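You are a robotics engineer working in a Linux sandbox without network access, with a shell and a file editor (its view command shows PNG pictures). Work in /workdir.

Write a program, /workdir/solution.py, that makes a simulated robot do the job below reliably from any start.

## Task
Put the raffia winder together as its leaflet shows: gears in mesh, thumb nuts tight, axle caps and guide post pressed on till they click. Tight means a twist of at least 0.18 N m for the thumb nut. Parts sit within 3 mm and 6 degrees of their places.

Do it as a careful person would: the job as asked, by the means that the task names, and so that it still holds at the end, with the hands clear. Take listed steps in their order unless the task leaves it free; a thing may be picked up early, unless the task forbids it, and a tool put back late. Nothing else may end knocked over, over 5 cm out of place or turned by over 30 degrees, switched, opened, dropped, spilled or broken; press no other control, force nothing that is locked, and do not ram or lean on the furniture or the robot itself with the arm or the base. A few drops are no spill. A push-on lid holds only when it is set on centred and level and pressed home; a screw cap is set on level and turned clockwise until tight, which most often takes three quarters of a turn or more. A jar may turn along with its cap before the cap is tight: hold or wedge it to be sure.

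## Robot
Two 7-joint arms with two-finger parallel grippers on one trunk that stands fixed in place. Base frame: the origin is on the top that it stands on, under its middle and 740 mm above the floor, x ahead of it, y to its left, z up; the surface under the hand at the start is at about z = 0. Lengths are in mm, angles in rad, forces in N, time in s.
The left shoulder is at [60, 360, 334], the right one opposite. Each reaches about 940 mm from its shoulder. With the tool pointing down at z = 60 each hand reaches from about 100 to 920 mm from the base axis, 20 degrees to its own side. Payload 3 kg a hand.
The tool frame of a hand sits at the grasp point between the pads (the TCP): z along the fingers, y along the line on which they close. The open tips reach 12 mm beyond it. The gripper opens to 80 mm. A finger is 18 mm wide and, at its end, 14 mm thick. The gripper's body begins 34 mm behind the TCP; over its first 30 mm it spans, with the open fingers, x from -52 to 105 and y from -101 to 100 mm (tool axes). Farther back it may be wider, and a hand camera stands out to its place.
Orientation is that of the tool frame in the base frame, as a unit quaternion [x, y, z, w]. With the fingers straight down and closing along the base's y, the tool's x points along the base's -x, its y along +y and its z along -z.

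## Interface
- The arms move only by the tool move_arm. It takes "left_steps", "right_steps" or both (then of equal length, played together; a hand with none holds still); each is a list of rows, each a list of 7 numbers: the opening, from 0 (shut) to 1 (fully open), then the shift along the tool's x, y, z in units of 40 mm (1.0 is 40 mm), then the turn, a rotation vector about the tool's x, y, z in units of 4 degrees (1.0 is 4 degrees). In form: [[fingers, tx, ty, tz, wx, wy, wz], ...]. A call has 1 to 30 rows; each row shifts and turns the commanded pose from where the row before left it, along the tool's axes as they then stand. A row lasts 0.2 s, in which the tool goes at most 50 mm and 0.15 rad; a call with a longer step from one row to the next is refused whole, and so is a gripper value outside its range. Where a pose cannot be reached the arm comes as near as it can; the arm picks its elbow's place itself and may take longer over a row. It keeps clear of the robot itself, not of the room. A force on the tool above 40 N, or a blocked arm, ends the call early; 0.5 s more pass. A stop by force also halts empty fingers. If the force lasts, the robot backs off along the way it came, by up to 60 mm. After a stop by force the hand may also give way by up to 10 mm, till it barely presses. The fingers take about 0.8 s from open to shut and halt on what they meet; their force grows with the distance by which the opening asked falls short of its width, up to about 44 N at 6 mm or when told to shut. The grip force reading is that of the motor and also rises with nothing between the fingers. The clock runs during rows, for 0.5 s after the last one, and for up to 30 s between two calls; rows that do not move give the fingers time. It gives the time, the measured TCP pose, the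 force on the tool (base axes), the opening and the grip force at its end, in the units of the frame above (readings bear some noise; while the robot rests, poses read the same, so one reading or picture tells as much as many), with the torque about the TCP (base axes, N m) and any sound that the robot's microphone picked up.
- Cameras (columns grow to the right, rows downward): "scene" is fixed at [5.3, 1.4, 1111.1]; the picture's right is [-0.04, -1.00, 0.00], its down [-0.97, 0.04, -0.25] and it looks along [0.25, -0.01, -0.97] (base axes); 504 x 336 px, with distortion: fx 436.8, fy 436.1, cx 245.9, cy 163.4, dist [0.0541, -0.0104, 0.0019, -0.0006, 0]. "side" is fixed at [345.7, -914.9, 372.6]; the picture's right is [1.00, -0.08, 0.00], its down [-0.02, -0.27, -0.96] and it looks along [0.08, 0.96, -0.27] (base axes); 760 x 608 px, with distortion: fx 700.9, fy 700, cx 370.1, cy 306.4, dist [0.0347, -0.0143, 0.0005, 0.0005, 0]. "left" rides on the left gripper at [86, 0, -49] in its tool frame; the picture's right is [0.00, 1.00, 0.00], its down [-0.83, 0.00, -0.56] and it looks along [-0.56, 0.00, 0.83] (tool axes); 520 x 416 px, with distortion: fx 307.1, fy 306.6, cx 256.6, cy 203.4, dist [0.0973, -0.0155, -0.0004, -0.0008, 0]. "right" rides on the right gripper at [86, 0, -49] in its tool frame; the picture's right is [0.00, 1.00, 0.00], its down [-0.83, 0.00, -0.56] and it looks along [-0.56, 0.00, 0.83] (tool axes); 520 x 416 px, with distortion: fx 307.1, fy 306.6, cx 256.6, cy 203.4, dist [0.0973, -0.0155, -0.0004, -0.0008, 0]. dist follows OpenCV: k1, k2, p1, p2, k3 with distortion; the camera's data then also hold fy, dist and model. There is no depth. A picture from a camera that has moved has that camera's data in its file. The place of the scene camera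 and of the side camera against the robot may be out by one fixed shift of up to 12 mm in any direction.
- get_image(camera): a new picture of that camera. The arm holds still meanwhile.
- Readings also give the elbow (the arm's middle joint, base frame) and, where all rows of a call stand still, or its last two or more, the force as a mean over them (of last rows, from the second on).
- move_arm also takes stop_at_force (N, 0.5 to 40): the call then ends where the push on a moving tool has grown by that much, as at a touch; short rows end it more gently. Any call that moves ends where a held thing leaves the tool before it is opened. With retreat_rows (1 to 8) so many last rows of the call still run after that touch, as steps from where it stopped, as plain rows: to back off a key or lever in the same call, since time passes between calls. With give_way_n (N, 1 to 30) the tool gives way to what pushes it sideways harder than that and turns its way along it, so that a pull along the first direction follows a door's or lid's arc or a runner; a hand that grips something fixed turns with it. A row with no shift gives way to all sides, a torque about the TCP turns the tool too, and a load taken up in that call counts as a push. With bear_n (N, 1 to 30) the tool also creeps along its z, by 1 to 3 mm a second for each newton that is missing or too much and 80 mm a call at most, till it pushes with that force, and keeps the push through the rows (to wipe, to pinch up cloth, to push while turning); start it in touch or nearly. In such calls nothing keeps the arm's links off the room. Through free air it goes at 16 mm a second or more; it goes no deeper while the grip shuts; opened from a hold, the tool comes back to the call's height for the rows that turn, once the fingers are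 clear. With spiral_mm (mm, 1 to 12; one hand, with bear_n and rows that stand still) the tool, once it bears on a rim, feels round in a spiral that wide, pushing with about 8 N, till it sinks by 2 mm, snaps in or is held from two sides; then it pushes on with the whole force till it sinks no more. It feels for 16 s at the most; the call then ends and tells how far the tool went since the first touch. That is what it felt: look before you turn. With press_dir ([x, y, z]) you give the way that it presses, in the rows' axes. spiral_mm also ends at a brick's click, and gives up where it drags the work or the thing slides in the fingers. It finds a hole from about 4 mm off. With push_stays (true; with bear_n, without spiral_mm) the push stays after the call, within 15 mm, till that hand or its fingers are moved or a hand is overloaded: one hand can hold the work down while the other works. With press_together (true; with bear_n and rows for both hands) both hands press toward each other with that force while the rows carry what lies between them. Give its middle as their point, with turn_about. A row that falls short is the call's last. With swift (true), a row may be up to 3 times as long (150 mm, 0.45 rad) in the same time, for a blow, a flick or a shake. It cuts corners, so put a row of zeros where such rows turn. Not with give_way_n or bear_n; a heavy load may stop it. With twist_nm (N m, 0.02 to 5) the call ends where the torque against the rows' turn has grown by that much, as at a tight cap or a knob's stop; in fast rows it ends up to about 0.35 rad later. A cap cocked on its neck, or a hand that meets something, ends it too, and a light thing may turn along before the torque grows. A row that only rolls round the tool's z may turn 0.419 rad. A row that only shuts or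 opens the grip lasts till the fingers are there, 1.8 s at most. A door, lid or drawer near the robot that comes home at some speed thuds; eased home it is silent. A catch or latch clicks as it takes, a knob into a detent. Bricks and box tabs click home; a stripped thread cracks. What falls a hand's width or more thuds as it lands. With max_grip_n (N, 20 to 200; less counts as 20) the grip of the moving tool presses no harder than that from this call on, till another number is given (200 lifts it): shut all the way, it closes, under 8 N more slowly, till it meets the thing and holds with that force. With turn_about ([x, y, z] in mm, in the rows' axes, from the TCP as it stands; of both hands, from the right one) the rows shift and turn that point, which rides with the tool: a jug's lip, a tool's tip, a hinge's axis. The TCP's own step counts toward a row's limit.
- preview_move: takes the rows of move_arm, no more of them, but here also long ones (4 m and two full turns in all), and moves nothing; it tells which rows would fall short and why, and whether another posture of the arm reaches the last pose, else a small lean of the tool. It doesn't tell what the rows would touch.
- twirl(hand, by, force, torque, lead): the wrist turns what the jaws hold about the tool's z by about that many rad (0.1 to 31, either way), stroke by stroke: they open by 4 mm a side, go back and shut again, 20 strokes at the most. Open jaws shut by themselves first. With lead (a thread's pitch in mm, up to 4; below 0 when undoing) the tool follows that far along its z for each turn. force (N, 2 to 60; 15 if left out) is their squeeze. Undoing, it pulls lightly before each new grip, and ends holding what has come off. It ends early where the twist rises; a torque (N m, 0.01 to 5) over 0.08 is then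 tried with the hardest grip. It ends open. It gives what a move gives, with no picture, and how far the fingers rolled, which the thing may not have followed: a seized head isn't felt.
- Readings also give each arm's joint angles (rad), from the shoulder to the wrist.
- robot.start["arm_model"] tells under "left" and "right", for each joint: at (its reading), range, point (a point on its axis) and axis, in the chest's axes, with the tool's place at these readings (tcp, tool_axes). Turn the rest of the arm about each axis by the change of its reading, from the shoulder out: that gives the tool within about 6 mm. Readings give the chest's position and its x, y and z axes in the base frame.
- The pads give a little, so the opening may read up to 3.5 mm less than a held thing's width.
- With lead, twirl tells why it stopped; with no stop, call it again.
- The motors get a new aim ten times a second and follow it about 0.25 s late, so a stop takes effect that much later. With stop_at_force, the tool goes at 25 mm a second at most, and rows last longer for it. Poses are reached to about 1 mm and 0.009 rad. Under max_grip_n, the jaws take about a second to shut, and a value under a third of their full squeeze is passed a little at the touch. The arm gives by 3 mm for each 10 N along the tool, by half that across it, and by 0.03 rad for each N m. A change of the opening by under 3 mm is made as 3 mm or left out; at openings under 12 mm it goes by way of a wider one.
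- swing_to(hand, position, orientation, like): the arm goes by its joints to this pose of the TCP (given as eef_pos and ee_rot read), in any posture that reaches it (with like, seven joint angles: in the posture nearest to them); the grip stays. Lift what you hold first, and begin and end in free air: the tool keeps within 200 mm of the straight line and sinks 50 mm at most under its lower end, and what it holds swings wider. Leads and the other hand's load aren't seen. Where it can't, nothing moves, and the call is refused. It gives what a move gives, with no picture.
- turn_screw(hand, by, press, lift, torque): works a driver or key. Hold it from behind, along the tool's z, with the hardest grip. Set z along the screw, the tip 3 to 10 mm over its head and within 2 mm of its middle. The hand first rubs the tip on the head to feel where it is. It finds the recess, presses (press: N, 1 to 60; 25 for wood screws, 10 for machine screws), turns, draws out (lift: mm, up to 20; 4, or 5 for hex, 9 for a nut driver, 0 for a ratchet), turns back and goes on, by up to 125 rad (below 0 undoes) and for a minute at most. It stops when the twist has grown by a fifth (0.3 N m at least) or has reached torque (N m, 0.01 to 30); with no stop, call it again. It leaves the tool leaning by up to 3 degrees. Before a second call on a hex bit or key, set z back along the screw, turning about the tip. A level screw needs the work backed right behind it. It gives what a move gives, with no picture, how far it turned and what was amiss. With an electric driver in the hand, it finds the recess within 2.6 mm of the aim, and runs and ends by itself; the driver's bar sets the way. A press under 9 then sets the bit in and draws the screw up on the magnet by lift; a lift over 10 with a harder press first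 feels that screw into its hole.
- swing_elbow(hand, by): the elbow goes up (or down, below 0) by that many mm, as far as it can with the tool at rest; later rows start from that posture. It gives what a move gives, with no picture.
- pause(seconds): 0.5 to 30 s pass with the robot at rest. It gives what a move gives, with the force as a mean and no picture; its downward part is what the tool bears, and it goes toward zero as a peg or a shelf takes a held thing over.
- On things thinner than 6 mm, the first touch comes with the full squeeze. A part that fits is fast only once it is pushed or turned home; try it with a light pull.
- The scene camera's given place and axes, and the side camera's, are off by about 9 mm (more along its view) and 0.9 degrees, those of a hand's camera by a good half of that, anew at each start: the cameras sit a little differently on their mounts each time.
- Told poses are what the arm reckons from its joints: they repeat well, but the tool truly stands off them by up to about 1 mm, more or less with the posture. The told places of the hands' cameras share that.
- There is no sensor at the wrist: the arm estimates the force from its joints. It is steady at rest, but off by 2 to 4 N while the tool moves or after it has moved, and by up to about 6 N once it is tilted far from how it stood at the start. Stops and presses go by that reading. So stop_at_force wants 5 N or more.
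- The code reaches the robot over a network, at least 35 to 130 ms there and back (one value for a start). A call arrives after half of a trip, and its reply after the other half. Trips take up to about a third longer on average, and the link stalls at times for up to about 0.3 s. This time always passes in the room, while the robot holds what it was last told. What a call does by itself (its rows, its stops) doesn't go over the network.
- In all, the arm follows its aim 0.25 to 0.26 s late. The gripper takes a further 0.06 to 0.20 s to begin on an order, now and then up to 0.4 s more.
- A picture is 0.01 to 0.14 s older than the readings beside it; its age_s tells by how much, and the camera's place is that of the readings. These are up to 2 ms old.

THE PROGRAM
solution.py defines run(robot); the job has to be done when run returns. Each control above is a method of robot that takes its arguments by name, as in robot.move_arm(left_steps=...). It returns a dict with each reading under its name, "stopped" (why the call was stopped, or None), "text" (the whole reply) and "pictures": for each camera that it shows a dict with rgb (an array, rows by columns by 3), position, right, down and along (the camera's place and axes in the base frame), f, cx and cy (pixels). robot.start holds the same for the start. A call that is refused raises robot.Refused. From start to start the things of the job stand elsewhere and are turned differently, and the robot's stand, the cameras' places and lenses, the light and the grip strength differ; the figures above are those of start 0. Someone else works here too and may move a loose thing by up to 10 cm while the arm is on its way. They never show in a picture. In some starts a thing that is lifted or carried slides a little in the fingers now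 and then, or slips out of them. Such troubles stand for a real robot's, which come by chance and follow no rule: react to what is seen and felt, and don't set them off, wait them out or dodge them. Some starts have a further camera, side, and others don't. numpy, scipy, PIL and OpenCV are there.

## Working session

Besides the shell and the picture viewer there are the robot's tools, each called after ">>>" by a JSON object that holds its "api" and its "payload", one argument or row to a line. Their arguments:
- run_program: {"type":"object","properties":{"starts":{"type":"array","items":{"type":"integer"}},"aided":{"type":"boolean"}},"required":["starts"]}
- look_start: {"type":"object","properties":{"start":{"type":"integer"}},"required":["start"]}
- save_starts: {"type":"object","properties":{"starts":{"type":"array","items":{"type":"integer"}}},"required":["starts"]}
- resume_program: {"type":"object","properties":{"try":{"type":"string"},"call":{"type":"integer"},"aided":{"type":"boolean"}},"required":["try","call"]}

Start 0 reads:
t: 0.0
left_eef_pos: [657.5, 166.2, 361.6]
left_ee_rot: [-0.001, 1.0, 0.0, -0.002]
left_force: [0.0, 0.0, 0.0]
left_moment: [0.0, 0.0, 0.0]
left_grip_width: 80.1
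left_grasp_force: 0.0
left_joint angles: [0.234, 0.229, 0.087, 1.693, -0.019, 1.223, 0.328]
left_elbow: [206.0, 318.0, 623.0]
right_eef_pos: [480.7, -432.0, 361.9]
right_ee_rot: [0.0, 1.0, 0.001, 0.0]
right_force: [0.0, 0.0, 0.0]
right_moment: [0.0, 0.0, 0.0]
right_grip_width: 80.1
right_grasp_force: 0.1
right_joint angles: [-0.173, -0.389, 0.003, 2.4, 0.002, 1.133, -0.171]
right_elbow: [16.8, -351.8, 657.9]
chest position: [0.1, 0.1, 334.0]
chest axes: [[1.0, 0.0004, 0.0], [-0.0004, 1.0, 0.0], [0.0, 0.0, 1.0]]
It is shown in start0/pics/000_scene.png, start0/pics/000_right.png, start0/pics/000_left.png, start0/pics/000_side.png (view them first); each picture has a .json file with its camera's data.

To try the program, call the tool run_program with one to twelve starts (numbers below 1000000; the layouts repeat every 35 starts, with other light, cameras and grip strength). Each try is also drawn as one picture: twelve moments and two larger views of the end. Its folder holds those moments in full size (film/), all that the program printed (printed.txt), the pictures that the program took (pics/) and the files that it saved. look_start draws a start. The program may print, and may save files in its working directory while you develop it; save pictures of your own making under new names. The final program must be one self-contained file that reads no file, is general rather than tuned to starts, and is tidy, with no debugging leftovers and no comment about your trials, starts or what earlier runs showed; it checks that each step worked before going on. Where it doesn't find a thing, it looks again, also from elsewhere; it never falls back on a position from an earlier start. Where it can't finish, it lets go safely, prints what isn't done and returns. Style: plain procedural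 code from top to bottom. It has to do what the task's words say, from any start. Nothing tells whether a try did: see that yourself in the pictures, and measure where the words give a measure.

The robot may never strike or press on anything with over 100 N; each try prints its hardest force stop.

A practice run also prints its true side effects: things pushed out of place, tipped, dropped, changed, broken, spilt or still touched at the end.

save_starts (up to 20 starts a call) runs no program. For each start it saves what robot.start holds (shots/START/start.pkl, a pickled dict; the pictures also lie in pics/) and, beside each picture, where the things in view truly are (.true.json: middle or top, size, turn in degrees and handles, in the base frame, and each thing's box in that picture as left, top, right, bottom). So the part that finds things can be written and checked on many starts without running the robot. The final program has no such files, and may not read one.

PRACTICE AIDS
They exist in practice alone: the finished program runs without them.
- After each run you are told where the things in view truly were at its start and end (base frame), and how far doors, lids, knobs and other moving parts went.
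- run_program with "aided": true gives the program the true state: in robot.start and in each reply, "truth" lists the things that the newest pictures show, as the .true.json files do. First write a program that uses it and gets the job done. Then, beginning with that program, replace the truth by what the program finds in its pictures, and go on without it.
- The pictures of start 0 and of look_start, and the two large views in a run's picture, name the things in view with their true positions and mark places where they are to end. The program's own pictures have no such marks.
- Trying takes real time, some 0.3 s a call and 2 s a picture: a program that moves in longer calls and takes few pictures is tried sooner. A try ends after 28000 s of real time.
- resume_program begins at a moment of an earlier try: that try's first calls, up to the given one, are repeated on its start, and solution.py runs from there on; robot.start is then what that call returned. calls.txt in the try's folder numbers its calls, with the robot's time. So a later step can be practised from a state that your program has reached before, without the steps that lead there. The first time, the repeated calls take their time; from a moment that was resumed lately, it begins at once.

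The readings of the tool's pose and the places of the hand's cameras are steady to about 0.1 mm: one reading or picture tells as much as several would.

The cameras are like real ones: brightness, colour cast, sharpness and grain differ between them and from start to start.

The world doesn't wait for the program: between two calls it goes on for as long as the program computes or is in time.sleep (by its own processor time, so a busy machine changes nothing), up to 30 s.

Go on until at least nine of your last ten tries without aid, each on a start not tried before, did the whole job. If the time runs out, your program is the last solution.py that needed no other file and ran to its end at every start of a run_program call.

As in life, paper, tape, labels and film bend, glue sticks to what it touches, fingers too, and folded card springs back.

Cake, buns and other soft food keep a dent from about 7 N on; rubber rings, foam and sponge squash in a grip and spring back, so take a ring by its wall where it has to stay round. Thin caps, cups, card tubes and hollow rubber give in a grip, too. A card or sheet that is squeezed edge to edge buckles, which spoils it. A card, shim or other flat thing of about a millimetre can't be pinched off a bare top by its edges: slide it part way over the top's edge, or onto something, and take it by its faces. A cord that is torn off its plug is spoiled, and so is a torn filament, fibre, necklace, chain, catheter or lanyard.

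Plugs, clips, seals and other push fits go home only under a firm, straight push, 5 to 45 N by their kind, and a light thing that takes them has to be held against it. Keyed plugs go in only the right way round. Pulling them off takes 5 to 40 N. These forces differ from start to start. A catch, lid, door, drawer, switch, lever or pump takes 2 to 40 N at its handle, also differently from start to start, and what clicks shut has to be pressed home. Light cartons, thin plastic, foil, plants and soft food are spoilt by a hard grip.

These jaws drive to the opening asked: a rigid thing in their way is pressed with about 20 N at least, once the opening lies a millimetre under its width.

```bash
cd /workdir; ls -laR . | head -100; nproc; free -g; python3 -c "import numpy, scipy, cv2, PIL; print(numpy.__version__, scipy.__version__, cv2.__version__, PIL.__version__)"; python3 --version
```

```text
.:
total 16
drwxr-xr-x  4 agent agent 4096 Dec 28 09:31 .
drwxr-xr-x 22 root  root  4096 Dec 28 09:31 ..
drwxr-xr-x  2 agent agent 4096 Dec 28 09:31 pics
drwxr-xr-x  3 agent agent 4096 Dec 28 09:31 start0

./pics:
total 8
drwxr-xr-x 2 agent agent 4096 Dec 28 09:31 .
drwxr-xr-x 4 agent agent 4096 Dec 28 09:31 ..

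./start0:
total 12
drwxr-xr-x 3 agent agent 4096 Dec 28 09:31 .
drwxr-xr-x 4 agent agent 4096 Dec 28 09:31 ..
drwxr-xr-x 2 agent agent 4096 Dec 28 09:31 pics

./start0/pics:
total 1476
drwxr-xr-x 2 agent agent   4096 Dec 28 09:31 .
drwxr-xr-x 3 agent agent   4096 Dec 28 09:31 ..
-rw-r--r-- 1 agent agent    270 Jan  1  1970 000_left.json
-rw-r--r-- 1 agent agent 254262 Jan  1  1970 000_left.png
-rw-r--r-- 1 agent agent    274 Jan  1  1970 000_right.json
-rw-r--r-- 1 agent agent 309294 Jan  1  1970 000_right.png
-rw-r--r-- 1 agent agent    272 Jan  1  1970 000_scene.json
-rw-r--r-- 1 agent agent 231792 Jan  1  1970 000_scene.png
-rw-r--r-- 1 agent agent    274 Jan  1  1970 000_side.json
-rw-r--r-- 1 agent agent 682550 Jan  1  1970 000_side.png
2
               total        used        free      shared  buff/cache   available
Mem:               3           0           3           0           0           3
Swap:              0           0           0
2.3.5 1.16.1 4.12.0 12.3.0
Python 3.13.15
```

View /workdir/start0/pics/000_scene.png

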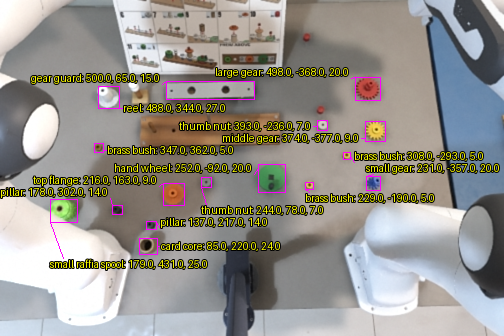

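View /workdir/start0/pics/000_right.png

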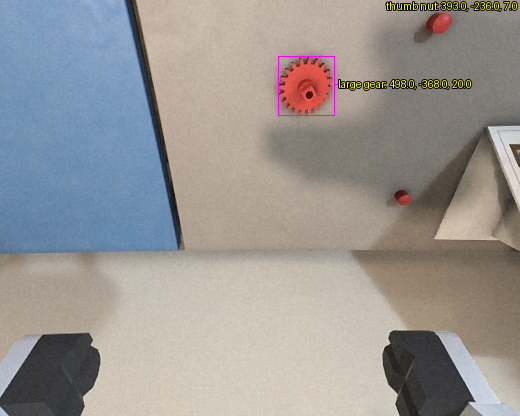

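View /workdir/start0/pics/000_left.png

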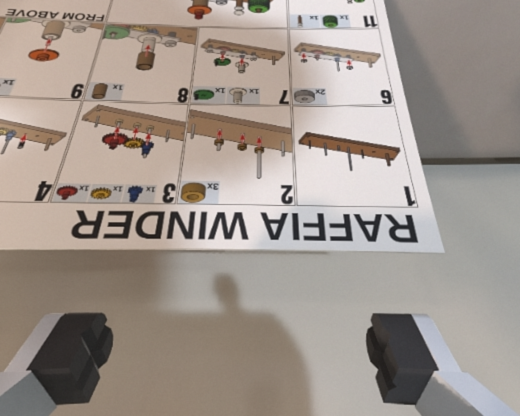

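View /workdir/start0/pics/000_side.png

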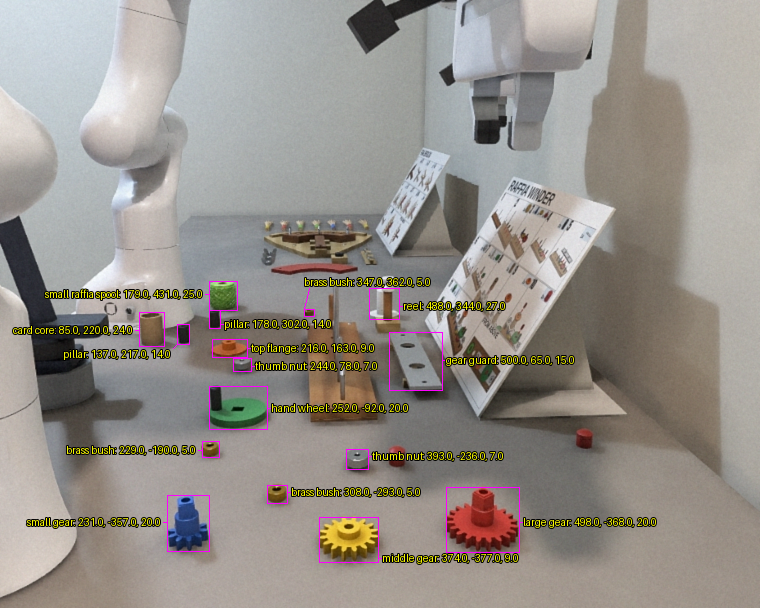

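>>> {"api": "save_starts", "payload": {
  "starts": [0,1,2,3,4,5,6,7,8,9,10,11,12,13,14,15,16,17,18,19]
}}

```text
shots/0: start.pkl, pics/000_scene.true.json, pics/000_right.true.json, pics/000_left.true.json, pics/000_side.true.json
shots/1: start.pkl, pics/000_scene.true.json, pics/000_right.true.json, pics/000_left.true.json, pics/000_side.true.json
shots/2: start.pkl, pics/000_scene.true.json, pics/000_right.true.json, pics/000_left.true.json, pics/000_side.true.json
shots/3: start.pkl, pics/000_scene.true.json, pics/000_right.true.json, pics/000_left.true.json, pics/000_side.true.json
shots/4: start.pkl, pics/000_scene.true.json, pics/000_right.true.json, pics/000_left.true.json, pics/000_side.true.json
shots/5: start.pkl, pics/000_scene.true.json, pics/000_right.true.json, pics/000_left.true.json, pics/000_side.true.json
shots/6: start.pkl, pics/000_scene.true.json, pics/000_right.true.json, pics/000_left.true.json, pics/000_side.true.json
shots/7: start.pkl, pics/000_scene.true.json, pics/000_right.true.json, pics/000_left.true.json, pics/000_side.true.json
shots/8: start.pkl, pics/000_scene.true.json, pics/000_right.true.json, pics/000_left.true.json, pics/000_side.true.json
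shots/9: start.pkl, pics/000_scene.true.json, pics/000_right.true.json, pics/000_left.true.json, pics/000_side.true.json
shots/10: start.pkl, pics/000_scene.true.json, pics/000_right.true.json, pics/000_left.true.json, pics/000_side.true.json
shots/11: start.pkl, pics/000_scene.true.json, pics/000_right.true.json, pics/000_left.true.json, pics/000_side.true.json
shots/12: start.pkl, pics/000_scene.true.json, pics/000_right.true.json, pics/000_left.true.json, pics/000_side.true.json
shots/13: start.pkl, pics/000_scene.true.json, pics/000_right.true.json, pics/000_left.true.json, pics/000_side.true.json
shots/14: start.pkl, pics/000_scene.true.json, pics/000_right.true.json, pics/000_left.true.json, pics/000_side.true.json
shots/15: start.pkl, pics/000_scene.true.json, pics/000_right.true.json, pics/000_left.true.json, pics/000_side.true.json
shots/16: start.pkl, pics/000_scene.true.json, pics/000_right.true.json, pics/000_left.true.json, pics/000_side.true.json
shots/17: start.pkl, pics/000_scene.true.json, pics/000_right.true.json, pics/000_left.true.json, pics/000_side.true.json
shots/18: start.pkl, pics/000_scene.true.json, pics/000_right.true.json, pics/000_left.true.json, pics/000_side.true.json
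shots/19: start.pkl, pics/000_scene.true.json, pics/000_right.true.json, pics/000_left.true.json, pics/000_side.true.json
```

```bash
cd /workdir; cat start0/pics/*.json; ls -R shots | head -40
```

```text
{"position": [572.3, 166.0, 411.1], "right": [-0.0034, 1.0, 0.0004], "down": [0.828, 0.0026, 0.5607], "along": [0.5607, 0.0023, -0.828], "f": 307.1, "cx": 256.6, "cy": 203.4, "fy": 306.6, "dist": [0.0973, -0.0155, -0.0004, -0.0008, 0], "model": "radial", "age_s": 0.018}{"position": [394.8, -432.0, 410.2], "right": [-0.0009, 1.0, 0.0016], "down": [0.8268, -0.0001, 0.5626], "along": [0.5626, 0.0019, -0.8268], "f": 307.1, "cx": 256.6, "cy": 203.4, "fy": 306.6, "dist": [0.0973, -0.0155, -0.0004, -0.0008, 0], "model": "radial", "age_s": 0.045}{"position": [5.3, 1.4, 1111.1], "right": [-0.0397, -0.9992, 0.0], "down": [-0.9681, 0.0385, -0.2475], "along": [0.2473, -0.0098, -0.9689], "f": 436.8, "cx": 245.9, "cy": 163.4, "fy": 436.1, "dist": [0.0541, -0.0104, 0.0019, -0.0006, 0], "model": "radial", "age_s": 0.025}{"position": [345.7, -914.9, 372.6], "right": [0.9964, -0.0847, 0.0], "down": [-0.0225, -0.2651, -0.9639], "along": [0.0817, 0.9605, -0.2661], "f": 700.9, "cx": 370.1, "cy": 306.4, "fy": 700.0, "dist": [0.0347, -0.0143, 0.0005, 0.0005, 0], "model": "radial", "age_s": 0.019}shots:
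0
1
10
11
12
13
14
15
16
17
18
19
2
3
4
5
6
7
8
9

shots/0:
pics
start.pkl

shots/0/pics:
000_left.json
000_left.png
000_left.true.json
000_right.json
000_right.png
000_right.true.json
000_scene.json
000_scene.png
000_scene.true.json
000_side.json
000_side.png
000_side.true.json
```

>>> {"api": "save_starts", "payload": {
  "starts": [20,21,22,23,24,25,26,27,28,29,30,31,32,33,34]
}}

```text
shots/20: start.pkl, pics/000_scene.true.json, pics/000_right.true.json, pics/000_left.true.json, pics/000_side.true.json
shots/21: start.pkl, pics/000_scene.true.json, pics/000_right.true.json, pics/000_left.true.json, pics/000_side.true.json
shots/22: start.pkl, pics/000_scene.true.json, pics/000_right.true.json, pics/000_left.true.json, pics/000_side.true.json
shots/23: start.pkl, pics/000_scene.true.json, pics/000_right.true.json, pics/000_left.true.json, pics/000_side.true.json
shots/24: start.pkl, pics/000_scene.true.json, pics/000_right.true.json, pics/000_left.true.json, pics/000_side.true.json
shots/25: start.pkl, pics/000_scene.true.json, pics/000_right.true.json, pics/000_left.true.json, pics/000_side.true.json
shots/26: start.pkl, pics/000_scene.true.json, pics/000_right.true.json, pics/000_left.true.json, pics/000_side.true.json
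shots/27: start.pkl, pics/000_scene.true.json, pics/000_right.true.json, pics/000_left.true.json, pics/000_side.true.json
shots/28: start.pkl, pics/000_scene.true.json, pics/000_right.true.json, pics/000_left.true.json, pics/000_side.true.json
shots/29: start.pkl, pics/000_scene.true.json, pics/000_right.true.json, pics/000_left.true.json, pics/000_side.true.json
shots/30: start.pkl, pics/000_scene.true.json, pics/000_right.true.json, pics/000_left.true.json, pics/000_side.true.json
shots/31: start.pkl, pics/000_scene.true.json, pics/000_right.true.json, pics/000_left.true.json, pics/000_side.true.json
shots/32: start.pkl, pics/000_scene.true.json, pics/000_right.true.json, pics/000_left.true.json, pics/000_side.true.json
shots/33: start.pkl, pics/000_scene.true.json, pics/000_right.true.json, pics/000_left.true.json, pics/000_side.true.json
shots/34: start.pkl, pics/000_scene.true.json, pics/000_right.true.json, pics/000_left.true.json, pics/000_side.true.json
```

```bash
cd /workdir; for f in shots/0/pics/*.true.json; do echo $f; cat $f; echo; done; python3 -c "
import pickle
s=pickle.load(open('shots/0/start.pkl','rb'))
for k,v in s.items():
    if k=='pictures':
        for c,p in v.items(): print(c,{a:(b.shape if a=='rgb' else b) for a,b in p.items()})
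    else: print(k,repr(v))
"
```

```text
shots/0/pics/000_left.true.json
{"time_s": 0.0, "things": [{"name": "brass bush", "centre": [229.0, -190.0, 5.0], "size": [19.0, 19.0, 10.0], "yaw": 81.0, "tilt": 0, "foot_top_z": [0.0, 10.0]}, {"name": "brass bush", "centre": [347.0, 362.0, 5.0], "size": [19.0, 19.0, 10.0], "yaw": 159.0, "tilt": 0, "foot_top_z": [0.0, 10.0]}, {"name": "brass bush", "centre": [308.0, -293.0, 5.0], "size": [19.0, 19.0, 10.0], "yaw": -148.0, "tilt": 0, "foot_top_z": [0.0, 10.0]}, {"name": "large gear", "centre": [498.0, -368.0, 20.0], "size": [65.0, 65.0, 40.0], "yaw": -146.0, "tilt": 0, "foot_top_z": [0.0, 40.0]}, {"name": "small gear", "centre": [231.0, -357.0, 20.0], "size": [35.0, 34.0, 40.0], "yaw": -77.0, "tilt": 0, "foot_top_z": [0.0, 40.0]}, {"name": "middle gear", "centre": [374.0, -377.0, 9.0], "size": [53.0, 53.0, 18.0], "yaw": 19.0, "tilt": 0, "foot_top_z": [0.0, 18.0]}, {"name": "pillar", "centre": [137.0, 217.0, 14.0], "size": [18.0, 18.0, 29.0], "yaw": -54.0, "tilt": 0, "foot_top_z": [0.0, 29.0]}, {"name": "pillar", "centre": [178.0, 302.0, 14.0], "size": [18.0, 18.0, 29.0], "yaw": -158.0, "tilt": 0, "foot_top_z": [0.0, 29.0]}, {"name": "gear guard", "centre": [500.0, 65.0, 15.0], "size": [240.0, 44.0, 5.0], "yaw": -90.0, "tilt": 0, "foot_top_z": [12.0, 17.0]}, {"name": "hand wheel", "centre": [252.0, -92.0, 20.0], "size": [72.0, 72.0, 40.0], "yaw": 174.0, "tilt": 0, "foot_top_z": [0.0, 40.0]}, {"name": "reel", "centre": [488.0, 344.0, 27.0], "size": [56.0, 56.0, 53.0], "yaw": 20.0, "tilt": 0, "foot_top_z": [0.0, 53.0]}, {"name": "card core", "centre": [85.0, 220.0, 24.0], "size": [36.0, 36.0, 48.0], "yaw": -173.0, "tilt": 0, "foot_top_z": [0.0, 48.0]}, {"name": "top flange", "centre": [216.0, 163.0, 9.0], "size": [56.0, 56.0, 17.0],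 "yaw": -141.0, "tilt": 0, "foot_top_z": [0.0, 17.0]}, {"name": "small raffia spool", "centre": [179.0, 431.0, 25.0], "size": [52.0, 49.0, 50.0], "yaw": -76.0, "tilt": 0, "foot_top_z": [0.0, 50.0]}, {"name": "thumb nut", "centre": [244.0, 78.0, 7.0], "size": [26.0, 26.0, 14.0], "yaw": -33.0, "tilt": 0, "foot_top_z": [0.0, 14.0]}, {"name": "thumb nut", "centre": [393.0, -236.0, 7.0], "size": [26.0, 26.0, 14.0], "yaw": 96.0, "tilt": 0, "foot_top_z": [0.0, 14.0]}]}
shots/0/pics/000_right.true.json
{"time_s": 0.0, "things": [{"name": "brass bush", "centre": [229.0, -190.0, 5.0], "size": [19.0, 19.0, 10.0], "yaw": 81.0, "tilt": 0, "foot_top_z": [0.0, 10.0]}, {"name": "brass bush", "centre": [347.0, 362.0, 5.0], "size": [19.0, 19.0, 10.0], "yaw": 159.0, "tilt": 0, "foot_top_z": [0.0, 10.0]}, {"name": "brass bush", "centre": [308.0, -293.0, 5.0], "size": [19.0, 19.0, 10.0], "yaw": -148.0, "tilt": 0, "foot_top_z": [0.0, 10.0]}, {"name": "large gear", "centre": [498.0, -368.0, 20.0], "size": [65.0, 65.0, 40.0], "yaw": -146.0, "tilt": 0, "foot_top_z": [0.0, 40.0], "box": [278, 56, 334, 115]}, {"name": "small gear", "centre": [231.0, -357.0, 20.0], "size": [35.0, 34.0, 40.0], "yaw": -77.0, "tilt": 0, "foot_top_z": [0.0, 40.0]}, {"name": "middle gear", "centre": [374.0, -377.0, 9.0], "size": [53.0, 53.0, 18.0], "yaw": 19.0, "tilt": 0, "foot_top_z": [0.0, 18.0]}, {"name": "pillar", "centre": [137.0, 217.0, 14.0], "size": [18.0, 18.0, 29.0], "yaw": -54.0, "tilt": 0, "foot_top_z": [0.0, 29.0]}, {"name": "pillar", "centre": [178.0, 302.0, 14.0], "size": [18.0, 18.0, 29.0], "yaw": -158.0, "tilt": 0, "foot_top_z": [0.0, 29.0]}, {"name": "gear guard", "centre": [500.0, 65.0, 15.0], "size": [240.0, 44.0, 5.0], "yaw": -90.0, "tilt": 0, "foot_top_z": [12.0, 17.0]}, {"name": "hand wheel", "centre":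 [252.0, -92.0, 20.0], "size": [72.0, 72.0, 40.0], "yaw": 174.0, "tilt": 0, "foot_top_z": [0.0, 40.0]}, {"name": "reel", "centre": [488.0, 344.0, 27.0], "size": [56.0, 56.0, 53.0], "yaw": 20.0, "tilt": 0, "foot_top_z": [0.0, 53.0]}, {"name": "card core", "centre": [85.0, 220.0, 24.0], "size": [36.0, 36.0, 48.0], "yaw": -173.0, "tilt": 0, "foot_top_z": [0.0, 48.0]}, {"name": "top flange", "centre": [216.0, 163.0, 9.0], "size": [56.0, 56.0, 17.0], "yaw": -141.0, "tilt": 0, "foot_top_z": [0.0, 17.0]}, {"name": "small raffia spool", "centre": [179.0, 431.0, 25.0], "size": [52.0, 49.0, 50.0], "yaw": -76.0, "tilt": 0, "foot_top_z": [0.0, 50.0]}, {"name": "thumb nut", "centre": [244.0, 78.0, 7.0], "size": [26.0, 26.0, 14.0], "yaw": -33.0, "tilt": 0, "foot_top_z": [0.0, 14.0]}, {"name": "thumb nut", "centre": [393.0, -236.0, 7.0], "size": [26.0, 26.0, 14.0], "yaw": 96.0, "tilt": 0, "foot_top_z": [0.0, 14.0], "box": [440, -18, 458, -14]}]}
shots/0/pics/000_scene.true.json
{"time_s": 0.0, "things": [{"name": "brass bush", "centre": [229.0, -190.0, 5.0], "size": [19.0, 19.0, 10.0], "yaw": 81.0, "tilt": 0, "foot_top_z": [0.0, 10.0], "box": [305, 182, 313, 189]}, {"name": "brass bush", "centre": [347.0, 362.0, 5.0], "size": [19.0, 19.0, 10.0], "yaw": 159.0, "tilt": 0, "foot_top_z": [0.0, 10.0], "box": [94, 143, 103, 152]}, {"name": "brass bush", "centre": [308.0, -293.0, 5.0], "size": [19.0, 19.0, 10.0], "yaw": -148.0, "tilt": 0, "foot_top_z": [0.0, 10.0], "box": [343, 152, 350, 159]}, {"name": "large gear", "centre": [498.0, -368.0, 20.0], "size": [65.0, 65.0, 40.0], "yaw": -146.0, "tilt": 0, "foot_top_z": [0.0, 40.0], "box": [355, 77, 380, 100]}, {"name": "small gear", "centre": [231.0, -357.0, 20.0], "size": [35.0, 34.0, 40.0], "yaw": -77.0, "tilt": 0, "foot_top_z": [0.0, 40.0], "box":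 [366, 176, 380, 190]}, {"name": "middle gear", "centre": [374.0, -377.0, 9.0], "size": [53.0, 53.0, 18.0], "yaw": 19.0, "tilt": 0, "foot_top_z": [0.0, 18.0], "box": [365, 121, 385, 141]}, {"name": "pillar", "centre": [137.0, 217.0, 14.0], "size": [18.0, 18.0, 29.0], "yaw": -54.0, "tilt": 0, "foot_top_z": [0.0, 29.0], "box": [146, 221, 156, 229]}, {"name": "pillar", "centre": [178.0, 302.0, 14.0], "size": [18.0, 18.0, 29.0], "yaw": -158.0, "tilt": 0, "foot_top_z": [0.0, 29.0], "box": [112, 205, 122, 214]}, {"name": "gear guard", "centre": [500.0, 65.0, 15.0], "size": [240.0, 44.0, 5.0], "yaw": -90.0, "tilt": 0, "foot_top_z": [12.0, 17.0], "box": [166, 81, 254, 99]}, {"name": "hand wheel", "centre": [252.0, -92.0, 20.0], "size": [72.0, 72.0, 40.0], "yaw": 174.0, "tilt": 0, "foot_top_z": [0.0, 40.0], "box": [258, 164, 285, 192]}, {"name": "reel", "centre": [488.0, 344.0, 27.0], "size": [56.0, 56.0, 53.0], "yaw": 20.0, "tilt": 0, "foot_top_z": [0.0, 53.0], "box": [98, 86, 119, 108]}, {"name": "card core", "centre": [85.0, 220.0, 24.0], "size": [36.0, 36.0, 48.0], "yaw": -173.0, "tilt": 0, "foot_top_z": [0.0, 48.0], "box": [139, 238, 157, 254]}, {"name": "top flange", "centre": [216.0, 163.0, 9.0], "size": [56.0, 56.0, 17.0], "yaw": -141.0, "tilt": 0, "foot_top_z": [0.0, 17.0], "box": [163, 183, 184, 205]}, {"name": "small raffia spool", "centre": [179.0, 431.0, 25.0], "size": [52.0, 49.0, 50.0], "yaw": -76.0, "tilt": 0, "foot_top_z": [0.0, 50.0], "box": [50, 199, 77, 222]}, {"name": "thumb nut", "centre": [244.0, 78.0, 7.0], "size": [26.0, 26.0, 14.0], "yaw": -33.0, "tilt": 0, "foot_top_z": [0.0, 14.0], "box": [201, 177, 211, 187]}, {"name": "thumb nut", "centre": [393.0, -236.0, 7.0], "size": [26.0, 26.0, 14.0], "yaw": 96.0, "tilt": 0, "foot_top_z": [0.0, 14.0], "box": [317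, 120, 327, 130]}]}
shots/0/pics/000_side.true.json
{"time_s": 0.0, "things": [{"name": "brass bush", "centre": [229.0, -190.0, 5.0], "size": [19.0, 19.0, 10.0], "yaw": 81.0, "tilt": 0, "foot_top_z": [0.0, 10.0], "box": [202, 441, 219, 457]}, {"name": "brass bush", "centre": [347.0, 362.0, 5.0], "size": [19.0, 19.0, 10.0], "yaw": 159.0, "tilt": 0, "foot_top_z": [0.0, 10.0], "box": [304, 309, 314, 316]}, {"name": "brass bush", "centre": [308.0, -293.0, 5.0], "size": [19.0, 19.0, 10.0], "yaw": -148.0, "tilt": 0, "foot_top_z": [0.0, 10.0], "box": [267, 485, 287, 503]}, {"name": "large gear", "centre": [498.0, -368.0, 20.0], "size": [65.0, 65.0, 40.0], "yaw": -146.0, "tilt": 0, "foot_top_z": [0.0, 40.0], "box": [446, 487, 519, 552]}, {"name": "small gear", "centre": [231.0, -357.0, 20.0], "size": [35.0, 34.0, 40.0], "yaw": -77.0, "tilt": 0, "foot_top_z": [0.0, 40.0], "box": [167, 495, 209, 551]}, {"name": "middle gear", "centre": [374.0, -377.0, 9.0], "size": [53.0, 53.0, 18.0], "yaw": 19.0, "tilt": 0, "foot_top_z": [0.0, 18.0], "box": [319, 517, 378, 562]}, {"name": "pillar", "centre": [137.0, 217.0, 14.0], "size": [18.0, 18.0, 29.0], "yaw": -54.0, "tilt": 0, "foot_top_z": [0.0, 29.0], "box": [177, 324, 189, 344]}, {"name": "pillar", "centre": [178.0, 302.0, 14.0], "size": [18.0, 18.0, 29.0], "yaw": -158.0, "tilt": 0, "foot_top_z": [0.0, 29.0], "box": [209, 310, 220, 328]}, {"name": "gear guard", "centre": [500.0, 65.0, 15.0], "size": [240.0, 44.0, 5.0], "yaw": -90.0, "tilt": 0, "foot_top_z": [12.0, 17.0], "box": [389, 332, 442, 390]}, {"name": "hand wheel", "centre": [252.0, -92.0, 20.0], "size": [72.0, 72.0, 40.0], "yaw": 174.0, "tilt": 0, "foot_top_z": [0.0, 40.0], "box": [209, 386, 267, 429]}, {"name": "reel", "centre": [488.0, 344.0, 27.0], "size": [56.0, 56.0, 53.0],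 "yaw": 20.0, "tilt": 0, "foot_top_z": [0.0, 53.0], "box": [369, 288, 399, 319]}, {"name": "card core", "centre": [85.0, 220.0, 24.0], "size": [36.0, 36.0, 48.0], "yaw": -173.0, "tilt": 0, "foot_top_z": [0.0, 48.0], "box": [139, 312, 164, 346]}, {"name": "top flange", "centre": [216.0, 163.0, 9.0], "size": [56.0, 56.0, 17.0], "yaw": -141.0, "tilt": 0, "foot_top_z": [0.0, 17.0], "box": [212, 339, 247, 357]}, {"name": "small raffia spool", "centre": [179.0, 431.0, 25.0], "size": [52.0, 49.0, 50.0], "yaw": -76.0, "tilt": 0, "foot_top_z": [0.0, 50.0], "box": [209, 281, 237, 310]}, {"name": "thumb nut", "centre": [244.0, 78.0, 7.0], "size": [26.0, 26.0, 14.0], "yaw": -33.0, "tilt": 0, "foot_top_z": [0.0, 14.0], "box": [233, 358, 251, 371]}, {"name": "thumb nut", "centre": [393.0, -236.0, 7.0], "size": [26.0, 26.0, 14.0], "yaw": 96.0, "tilt": 0, "foot_top_z": [0.0, 14.0], "box": [346, 449, 368, 469]}]}
stopped None
text 't: 0.0\nleft_eef_pos: [657.5, 166.2, 361.6]\nleft_ee_rot: [-0.001, 1.0, 0.0, -0.002]\nleft_force: [0.0, 0.0, 0.0]\nleft_moment: [0.0, 0.0, 0.0]\nleft_grip_width: 80.1\nleft_grasp_force: 0.0\nleft_joint angles: [0.234, 0.229, 0.087, 1.693, -0.019, 1.223, 0.328]\nleft_elbow: [206.0, 318.0, 623.0]\nright_eef_pos: [480.7, -432.0, 361.9]\nright_ee_rot: [0.0, 1.0, 0.001, 0.0]\nright_force: [0.0, 0.0, 0.0]\nright_moment: [0.0, 0.0, 0.0]\nright_grip_width: 80.1\nright_grasp_force: 0.1\nright_joint angles: [-0.173, -0.389, 0.003, 2.4, 0.002, 1.133, -0.171]\nright_elbow: [16.8, -351.8, 657.9]\nchest position: [0.1, 0.1, 334.0]\nchest axes: [[1.0, 0.0004, 0.0], [-0.0004, 1.0, 0.0], [0.0, 0.0, 1.0]]'
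t 0.0
left_eef_pos [657.5, 166.2, 361.6]
left_ee_rot [-0.001, 1.0, 0.0, -0.002]
left_force [0.0, 0.0, 0.0]
left_moment [0.0, 0.0, 0.0]
left_grip_width 80.1
left_grasp_force 0.0
left_joint angles [0.234, 0.229, 0.087, 1.693, -0.019, 1.223, 0.328]
left_elbow [206.0, 318.0, 623.0]
right_eef_pos [480.7, -432.0, 361.9]
right_ee_rot [0.0, 1.0, 0.001, 0.0]
right_force [0.0, 0.0, 0.0]
right_moment [0.0, 0.0, 0.0]
right_grip_width 80.1
right_grasp_force 0.1
right_joint angles [-0.173, -0.389, 0.003, 2.4, 0.002, 1.133, -0.171]
right_elbow [16.8, -351.8, 657.9]
chest position [0.1, 0.1, 334.0]
chest axes [[1.0, 0.0004, 0.0], [-0.0004, 1.0, 0.0], [0.0, 0.0, 1.0]]
scene {'position': array([   5.3,    1.4, 1111.1]), 'right': array([-0.0397, -0.9992,  0.    ]), 'down': array([-0.9681,  0.0385, -0.2475]), 'along': array([ 0.2473, -0.0098, -0.9689]), 'f': 436.8, 'cx': 245.9, 'cy': 163.4, 'fy': 436.1, 'dist': array([ 0.0541, -0.0104,  0.0019, -0.0006,  0.    ]), 'model': 'radial', 'age_s': 0.025, 'rgb': (336, 504, 3)}
right {'position': array([ 394.8, -432. ,  410.2]), 'right': array([-9.0e-04,  1.0e+00,  1.6e-03]), 'down': array([ 8.268e-01, -1.000e-04,  5.626e-01]), 'along': array([ 0.5626,  0.0019, -0.8268]), 'f': 307.1, 'cx': 256.6, 'cy': 203.4, 'fy': 306.6, 'dist': array([ 0.0973, -0.0155, -0.0004, -0.0008,  0.    ]), 'model': 'radial', 'age_s': 0.045, 'rgb': (416, 520, 3)}
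left {'position': array([572.3, 166. , 411.1]), 'right': array([-3.4e-03,  1.0e+00,  4.0e-04]), 'down': array([0.828 , 0.0026, 0.5607]), 'along': array([ 0.5607,  0.0023, -0.828 ]), 'f': 307.1, 'cx': 256.6, 'cy': 203.4, 'fy': 306.6, 'dist': array([ 0.0973, -0.0155, -0.0004, -0.0008,  0.    ]), 'model': 'radial', 'age_s': 0.018, 'rgb': (416, 520, 3)}
side {'position': array([ 345.7, -914.9,  372.6]), 'right': array([ 0.9964, -0.0847,  0.    ]), 'down': array([-0.0225, -0.2651, -0.9639]), 'along': array([ 0.0817,  0.9605, -0.2661]), 'f': 700.9, 'cx': 370.1, 'cy': 306.4, 'fy': 700.0, 'dist': array([ 0.0347, -0.0143,  0.0005,  0.0005,  0.    ]), 'model': 'radial', 'age_s': 0.019, 'rgb': (608, 760, 3)}
arm_model {'left': {'at': [0.23457, 0.22934, 0.08796, 1.69262, -0.01972, 1.22278, 0.32865], 'range': [[-2.86234, 2.86234], [-1.72788, 1.72788], [-2.86234, 2.86234], [0.10472, 3.03687], [-2.86234, 2.86234], [-0.57596, 3.12414], [-3.64774, 2.07694]], 'point': [[60.0, 360.0, 0.0], [60.0, 360.0, 0.0], [129.9, 343.3, 307.8], [206.0, 317.7, 289.1], [574.9, 194.2, 234.7], [574.9, 194.2, 234.7], [658.0, 165.9, 127.5]], 'axis': [[0.0, 0.0, -1.0], [0.2324, 0.9726, 0.0], [-0.2212, 0.0528, -0.9738], [0.3146, 0.949, -0.02], [-0.8894, 0.3021, 0.3432], [0.3211, 0.947, -0.0015], [0.0028, 0.0007, 1.0]], 'slides': [False, False, False, False, False, False, False], 'tcp': [657.7, 165.8, 27.5], 'tool_axes': [[-1.0, -0.0018, 0.0028], [-0.0018, 1.0, -0.0007], [-0.0028, -0.0007, -1.0]]}, 'right': {'at': [-0.17296, -0.38973, 0.00262, 2.39983, 0.00209, 1.13202, -0.17087], 'range': [[-2.86234, 2.86234], [-1.72788, 1.72788], [-2.86234, 2.86234], [0.10472, 3.03687], [-2.86234, 2.86234], [-0.57596, 3.12414], [-3.64774, 2.07694]], 'point': [[60.0, -360.0, 0.0], [60.0, -360.0, 0.0], [-58.2, -339.3, 292.3], [17.0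, -352.3, 323.7], [394.0, -417.3, 235.0], [394.0, -417.3, 235.0], [480.7, -432.2, 128.0]], 'axis': [[0.0, 0.0, 1.0], [0.1721, 0.9851, 0.0], [-0.3742, 0.0654, 0.925], [0.1697, 0.9855, -0.001], [0.8918, -0.154, -0.4254], [0.1706, 0.9853, 0.0008], [-0.0004, 0.0009, -1.0]], 'slides': [False, False, False, False, False, False, False], 'tcp': [480.6, -432.1, 28.0], 'tool_axes': [[-1.0, 0.0005, 0.0004], [0.0005, 1.0, 0.0009], [-0.0004, 0.0009, -1.0]]}}
```

```bash
cd /workdir; mkdir -p v; python3 -c "
import pickle, numpy as np, cv2
ims=[]
for i in range(35):
    s=pickle.load(open(f'shots/{i}/start.pkl','rb'))
    im=s['pictures']['scene']['rgb'].copy()
    print(i,im.shape,list(s['pictures']),s['left_eef_pos'],s['right_eef_pos'],s['pictures']['scene']['position'],s['pictures']['scene']['f'],s['pictures']['left']['rgb'].shape,s['pictures']['left']['f'], s['chest position'])
    im=cv2.resize(im,(504,336))
    cv2.putText(im,str(i),(5,330),0,0.8,(255,0,0),2)
    ims.append(im)
ims.append(ims[0]*0)
for k in range(3):
    g=np.vstack([np.hstack(ims[k*12+r*3:k*12+r*3+3]) for r in range(4)])
    cv2.imwrite(f'v/scenes{k}.png',g[:,:,::-1])
"
```

```text
0 (336, 504, 3) ['scene', 'right', 'left', 'side'] [657.5, 166.2, 361.6] [480.7, -432.0, 361.9] [   5.3    1.4 1111.1] 436.8 (416, 520, 3) 307.1 [0.1, 0.1, 334.0]
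1 (336, 504, 3) ['scene', 'right', 'left', 'side'] [478.0, -83.3, 415.6] [400.9, -562.8, 355.3] [ -17.9  -93.  1181.7] 411.8 (416, 520, 3) 307.1 [0.0, 0.0, 333.8]
2 (336, 504, 3) ['scene', 'right', 'left', 'side'] [626.9, 121.7, 386.7] [526.9, -293.7, 386.1] [ -14.5  -83.1 1127.4] 456.7 (416, 520, 3) 307.1 [-0.1, 0.1, 334.2]
3 (336, 504, 3) ['scene', 'right', 'left', 'side'] [595.7, -94.4, 322.5] [410.0, -445.6, 358.3] [  51.4  -60.8 1105. ] 456.7 (416, 520, 3) 307.1 [-0.0, 0.0, 333.8]
4 (336, 504, 3) ['scene', 'right', 'left', 'side'] [499.1, 148.6, 332.0] [558.8, -262.6, 319.1] [   9.1  -74.6 1110. ] 456.7 (416, 520, 3) 307.1 [-0.1, 0.0, 334.1]
5 (336, 504, 3) ['scene', 'right', 'left', 'side'] [640.0, 261.7, 377.6] [570.0, -302.6, 380.4] [ 149.8   17.2 1175.8] 456.7 (416, 520, 3) 307.1 [-0.0, -0.0, 333.9]
6 (336, 504, 3) ['scene', 'right', 'left', 'side'] [514.0, 354.7, 397.0] [529.8, -91.6, 405.0] [  11.3   92.9 1128.3] 386.4 (416, 520, 3) 307.1 [0.2, 0.0, 334.0]
7 (336, 504, 3) ['scene', 'right', 'left', 'side'] [528.3, 235.7, 359.7] [423.7, -237.0, 395.6] [ 110.7 -138.9 1072.6] 332.8 (416, 520, 3) 307.1 [0.1, 0.1, 334.0]
8 (336, 504, 3) ['scene', 'right', 'left', 'side'] [621.7, 220.3, 392.4] [630.1, -239.3, 416.1] [ -93.8   33.5 1122.8] 390.0 (416, 520, 3) 307.1 [0.2, 0.0, 334.1]
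9 (336, 504, 3) ['scene', 'right', 'left', 'side'] [617.2, 261.3, 323.9] [649.7, -207.0, 418.0] [  84.6  -58.9 1161.3] 355.4 (416, 520, 3) 307.1 [-0.0, 0.0, 334.1]
10 (336, 504, 3) ['scene', 'right', 'left', 'side'] [670.2, 112.4, 389.7] [441.5, -317.3, 328.7] [  26.7   59.1 1063.2] 363.1 (416, 520, 3) 307.1 [0.0, -0.1, 334.0]
11 (336, 504, 3) ['scene', 'right', 'left', 'side'] [502.3, 254.5, 355.1] [656.7, -202.7, 393.6] [  -6.6   49.  1137.6] 444.7 (416, 520, 3) 307.1 [0.0, 0.0, 333.9]
12 (336, 504, 3) ['scene', 'right', 'left', 'side'] [604.9, 199.8, 344.2] [498.6, -185.1, 374.6] [  96.8   50.6 1094.4] 452.9 (416, 520, 3) 307.1 [0.0, 0.0, 333.9]
13 (336, 504, 3) ['scene', 'right', 'left', 'side'] [492.4, 347.9, 327.0] [651.7, -119.2, 345.0] [  28.3  -90.7 1094.4] 406.6 (416, 520, 3) 307.1 [-0.1, -0.1, 334.0]
14 (336, 504, 3) ['scene', 'right', 'left', 'side'] [549.5, 384.3, 402.4] [542.8, -84.4, 384.2] [-144.2   48.8 1129.2] 456.7 (416, 520, 3) 307.1 [0.1, -0.0, 334.1]
15 (336, 504, 3) ['scene', 'right', 'left', 'side'] [476.8, -87.1, 376.4] [447.0, -517.8, 418.2] [  50.  -150.1 1122.2] 435.6 (416, 520, 3) 307.1 [-0.1, 0.0, 334.0]
16 (336, 504, 3) ['scene', 'right', 'left', 'side'] [551.6, 218.0, 384.7] [613.8, -246.8, 321.8] [ 158.5  -94.7 1155.2] 402.5 (416, 520, 3) 307.1 [-0.0, -0.1, 334.1]
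17 (336, 504, 3) ['scene', 'right', 'left', 'side'] [546.1, 157.1, 350.5] [634.5, -244.9, 364.1] [ -32.3  -60.1 1068.1] 387.9 (416, 520, 3) 307.1 [-0.3, 0.0, 334.0]
18 (336, 504, 3) ['scene', 'right', 'left', 'side'] [560.0, 266.5, 333.7] [556.0, -232.2, 397.6] [ 111.1   28.3 1085.8] 456.7 (416, 520, 3) 307.1 [0.0, 0.1, 334.0]
19 (336, 504, 3) ['scene', 'right', 'left', 'side'] [524.2, 207.1, 349.5] [495.6, -185.5, 342.4] [  82.8   -3.6 1170.4] 377.9 (416, 520, 3) 307.1 [0.2, 0.1, 334.1]
20 (336, 504, 3) ['scene', 'right', 'left', 'side'] [668.2, 198.6, 395.6] [562.4, -365.1, 322.3] [ 265.5   24.8 1147.6] 385.9 (416, 520, 3) 307.1 [0.1, -0.0, 334.0]
21 (336, 504, 3) ['scene', 'right', 'left', 'side'] [466.6, 233.5, 320.3] [611.9, -320.5, 369.2] [  20.2  -39.6 1110.4] 456.7 (416, 520, 3) 307.1 [-0.1, 0.0, 334.1]
22 (336, 504, 3) ['scene', 'right', 'left', 'side'] [556.2, 61.4, 323.3] [512.7, -383.3, 417.0] [  14.3  -24.1 1189.8] 456.7 (416, 520, 3) 307.1 [0.1, -0.0, 333.8]
23 (336, 504, 3) ['scene', 'right', 'left', 'side'] [575.9, 158.7, 327.9] [536.0, -361.0, 357.5] [  70.2  -43.2 1106.8] 425.5 (416, 520, 3) 307.1 [0.1, -0.1, 334.0]
24 (336, 504, 3) ['scene', 'right', 'left', 'side'] [460.5, 514.6, 369.9] [485.1, 7.5, 337.6] [ -54.9   45.2 1091.9] 421.0 (416, 520, 3) 307.1 [-0.1, 0.2, 334.0]
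25 (336, 504, 3) ['scene', 'right', 'left', 'side'] [609.9, 151.2, 423.0] [491.7, -341.3, 350.9] [  23.9   13.4 1095.2] 414.9 (416, 520, 3) 307.1 [0.1, -0.2, 333.8]
26 (336, 504, 3) ['scene', 'right', 'left', 'side'] [455.6, 300.2, 424.5] [615.5, -176.7, 379.6] [   4.6 -106.3 1064.1] 357.6 (416, 520, 3) 307.1 [-0.1, -0.1, 333.9]
27 (336, 504, 3) ['scene', 'right', 'left', 'side'] [496.9, 227.7, 382.7] [479.7, -210.5, 334.5] [ -79.6   -3.  1073.1] 420.6 (416, 520, 3) 307.1 [-0.0, -0.1, 334.1]
28 (336, 504, 3) ['scene', 'right', 'left', 'side'] [492.9, 169.0, 426.6] [546.5, -221.5, 356.1] [ 158.7  -46.1 1112.8] 456.7 (416, 520, 3) 307.1 [0.1, 0.1, 334.1]
29 (336, 504, 3) ['scene', 'right', 'left', 'side'] [538.6, 388.7, 358.8] [483.5, -40.5, 403.2] [-102.5   39.2 1104.4] 456.7 (416, 520, 3) 307.1 [0.0, 0.1, 334.0]
30 (336, 504, 3) ['scene', 'right', 'left', 'side'] [477.7, 499.7, 423.4] [577.4, 52.1, 337.7] [ -56.1   92.1 1083. ] 456.7 (416, 520, 3) 307.1 [-0.1, -0.0, 333.9]
31 (336, 504, 3) ['scene', 'right', 'left', 'side'] [643.1, 244.4, 401.1] [557.9, -247.8, 414.6] [   3.1  -53.1 1115.4] 456.7 (416, 520, 3) 307.1 [-0.1, -0.1, 333.7]
32 (336, 504, 3) ['scene', 'right', 'left', 'side'] [561.4, 203.2, 381.3] [529.6, -232.6, 409.8] [ -87.4  -92.4 1092.7] 363.4 (416, 520, 3) 307.1 [0.1, -0.0, 334.0]
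33 (336, 504, 3) ['scene', 'right', 'left', 'side'] [557.4, 380.2, 327.0] [685.8, -118.8, 401.0] [  37.2  -34.8 1101.5] 354.7 (416, 520, 3) 307.1 [-0.0, 0.0, 334.1]
34 (336, 504, 3) ['scene', 'right', 'left', 'side'] [613.3, 187.6, 375.3] [522.2, -286.3, 348.5] [ -44.5  136.7 1474.8] 456.7 (416, 520, 3) 307.1 [-0.0, 0.0, 334.2]
```

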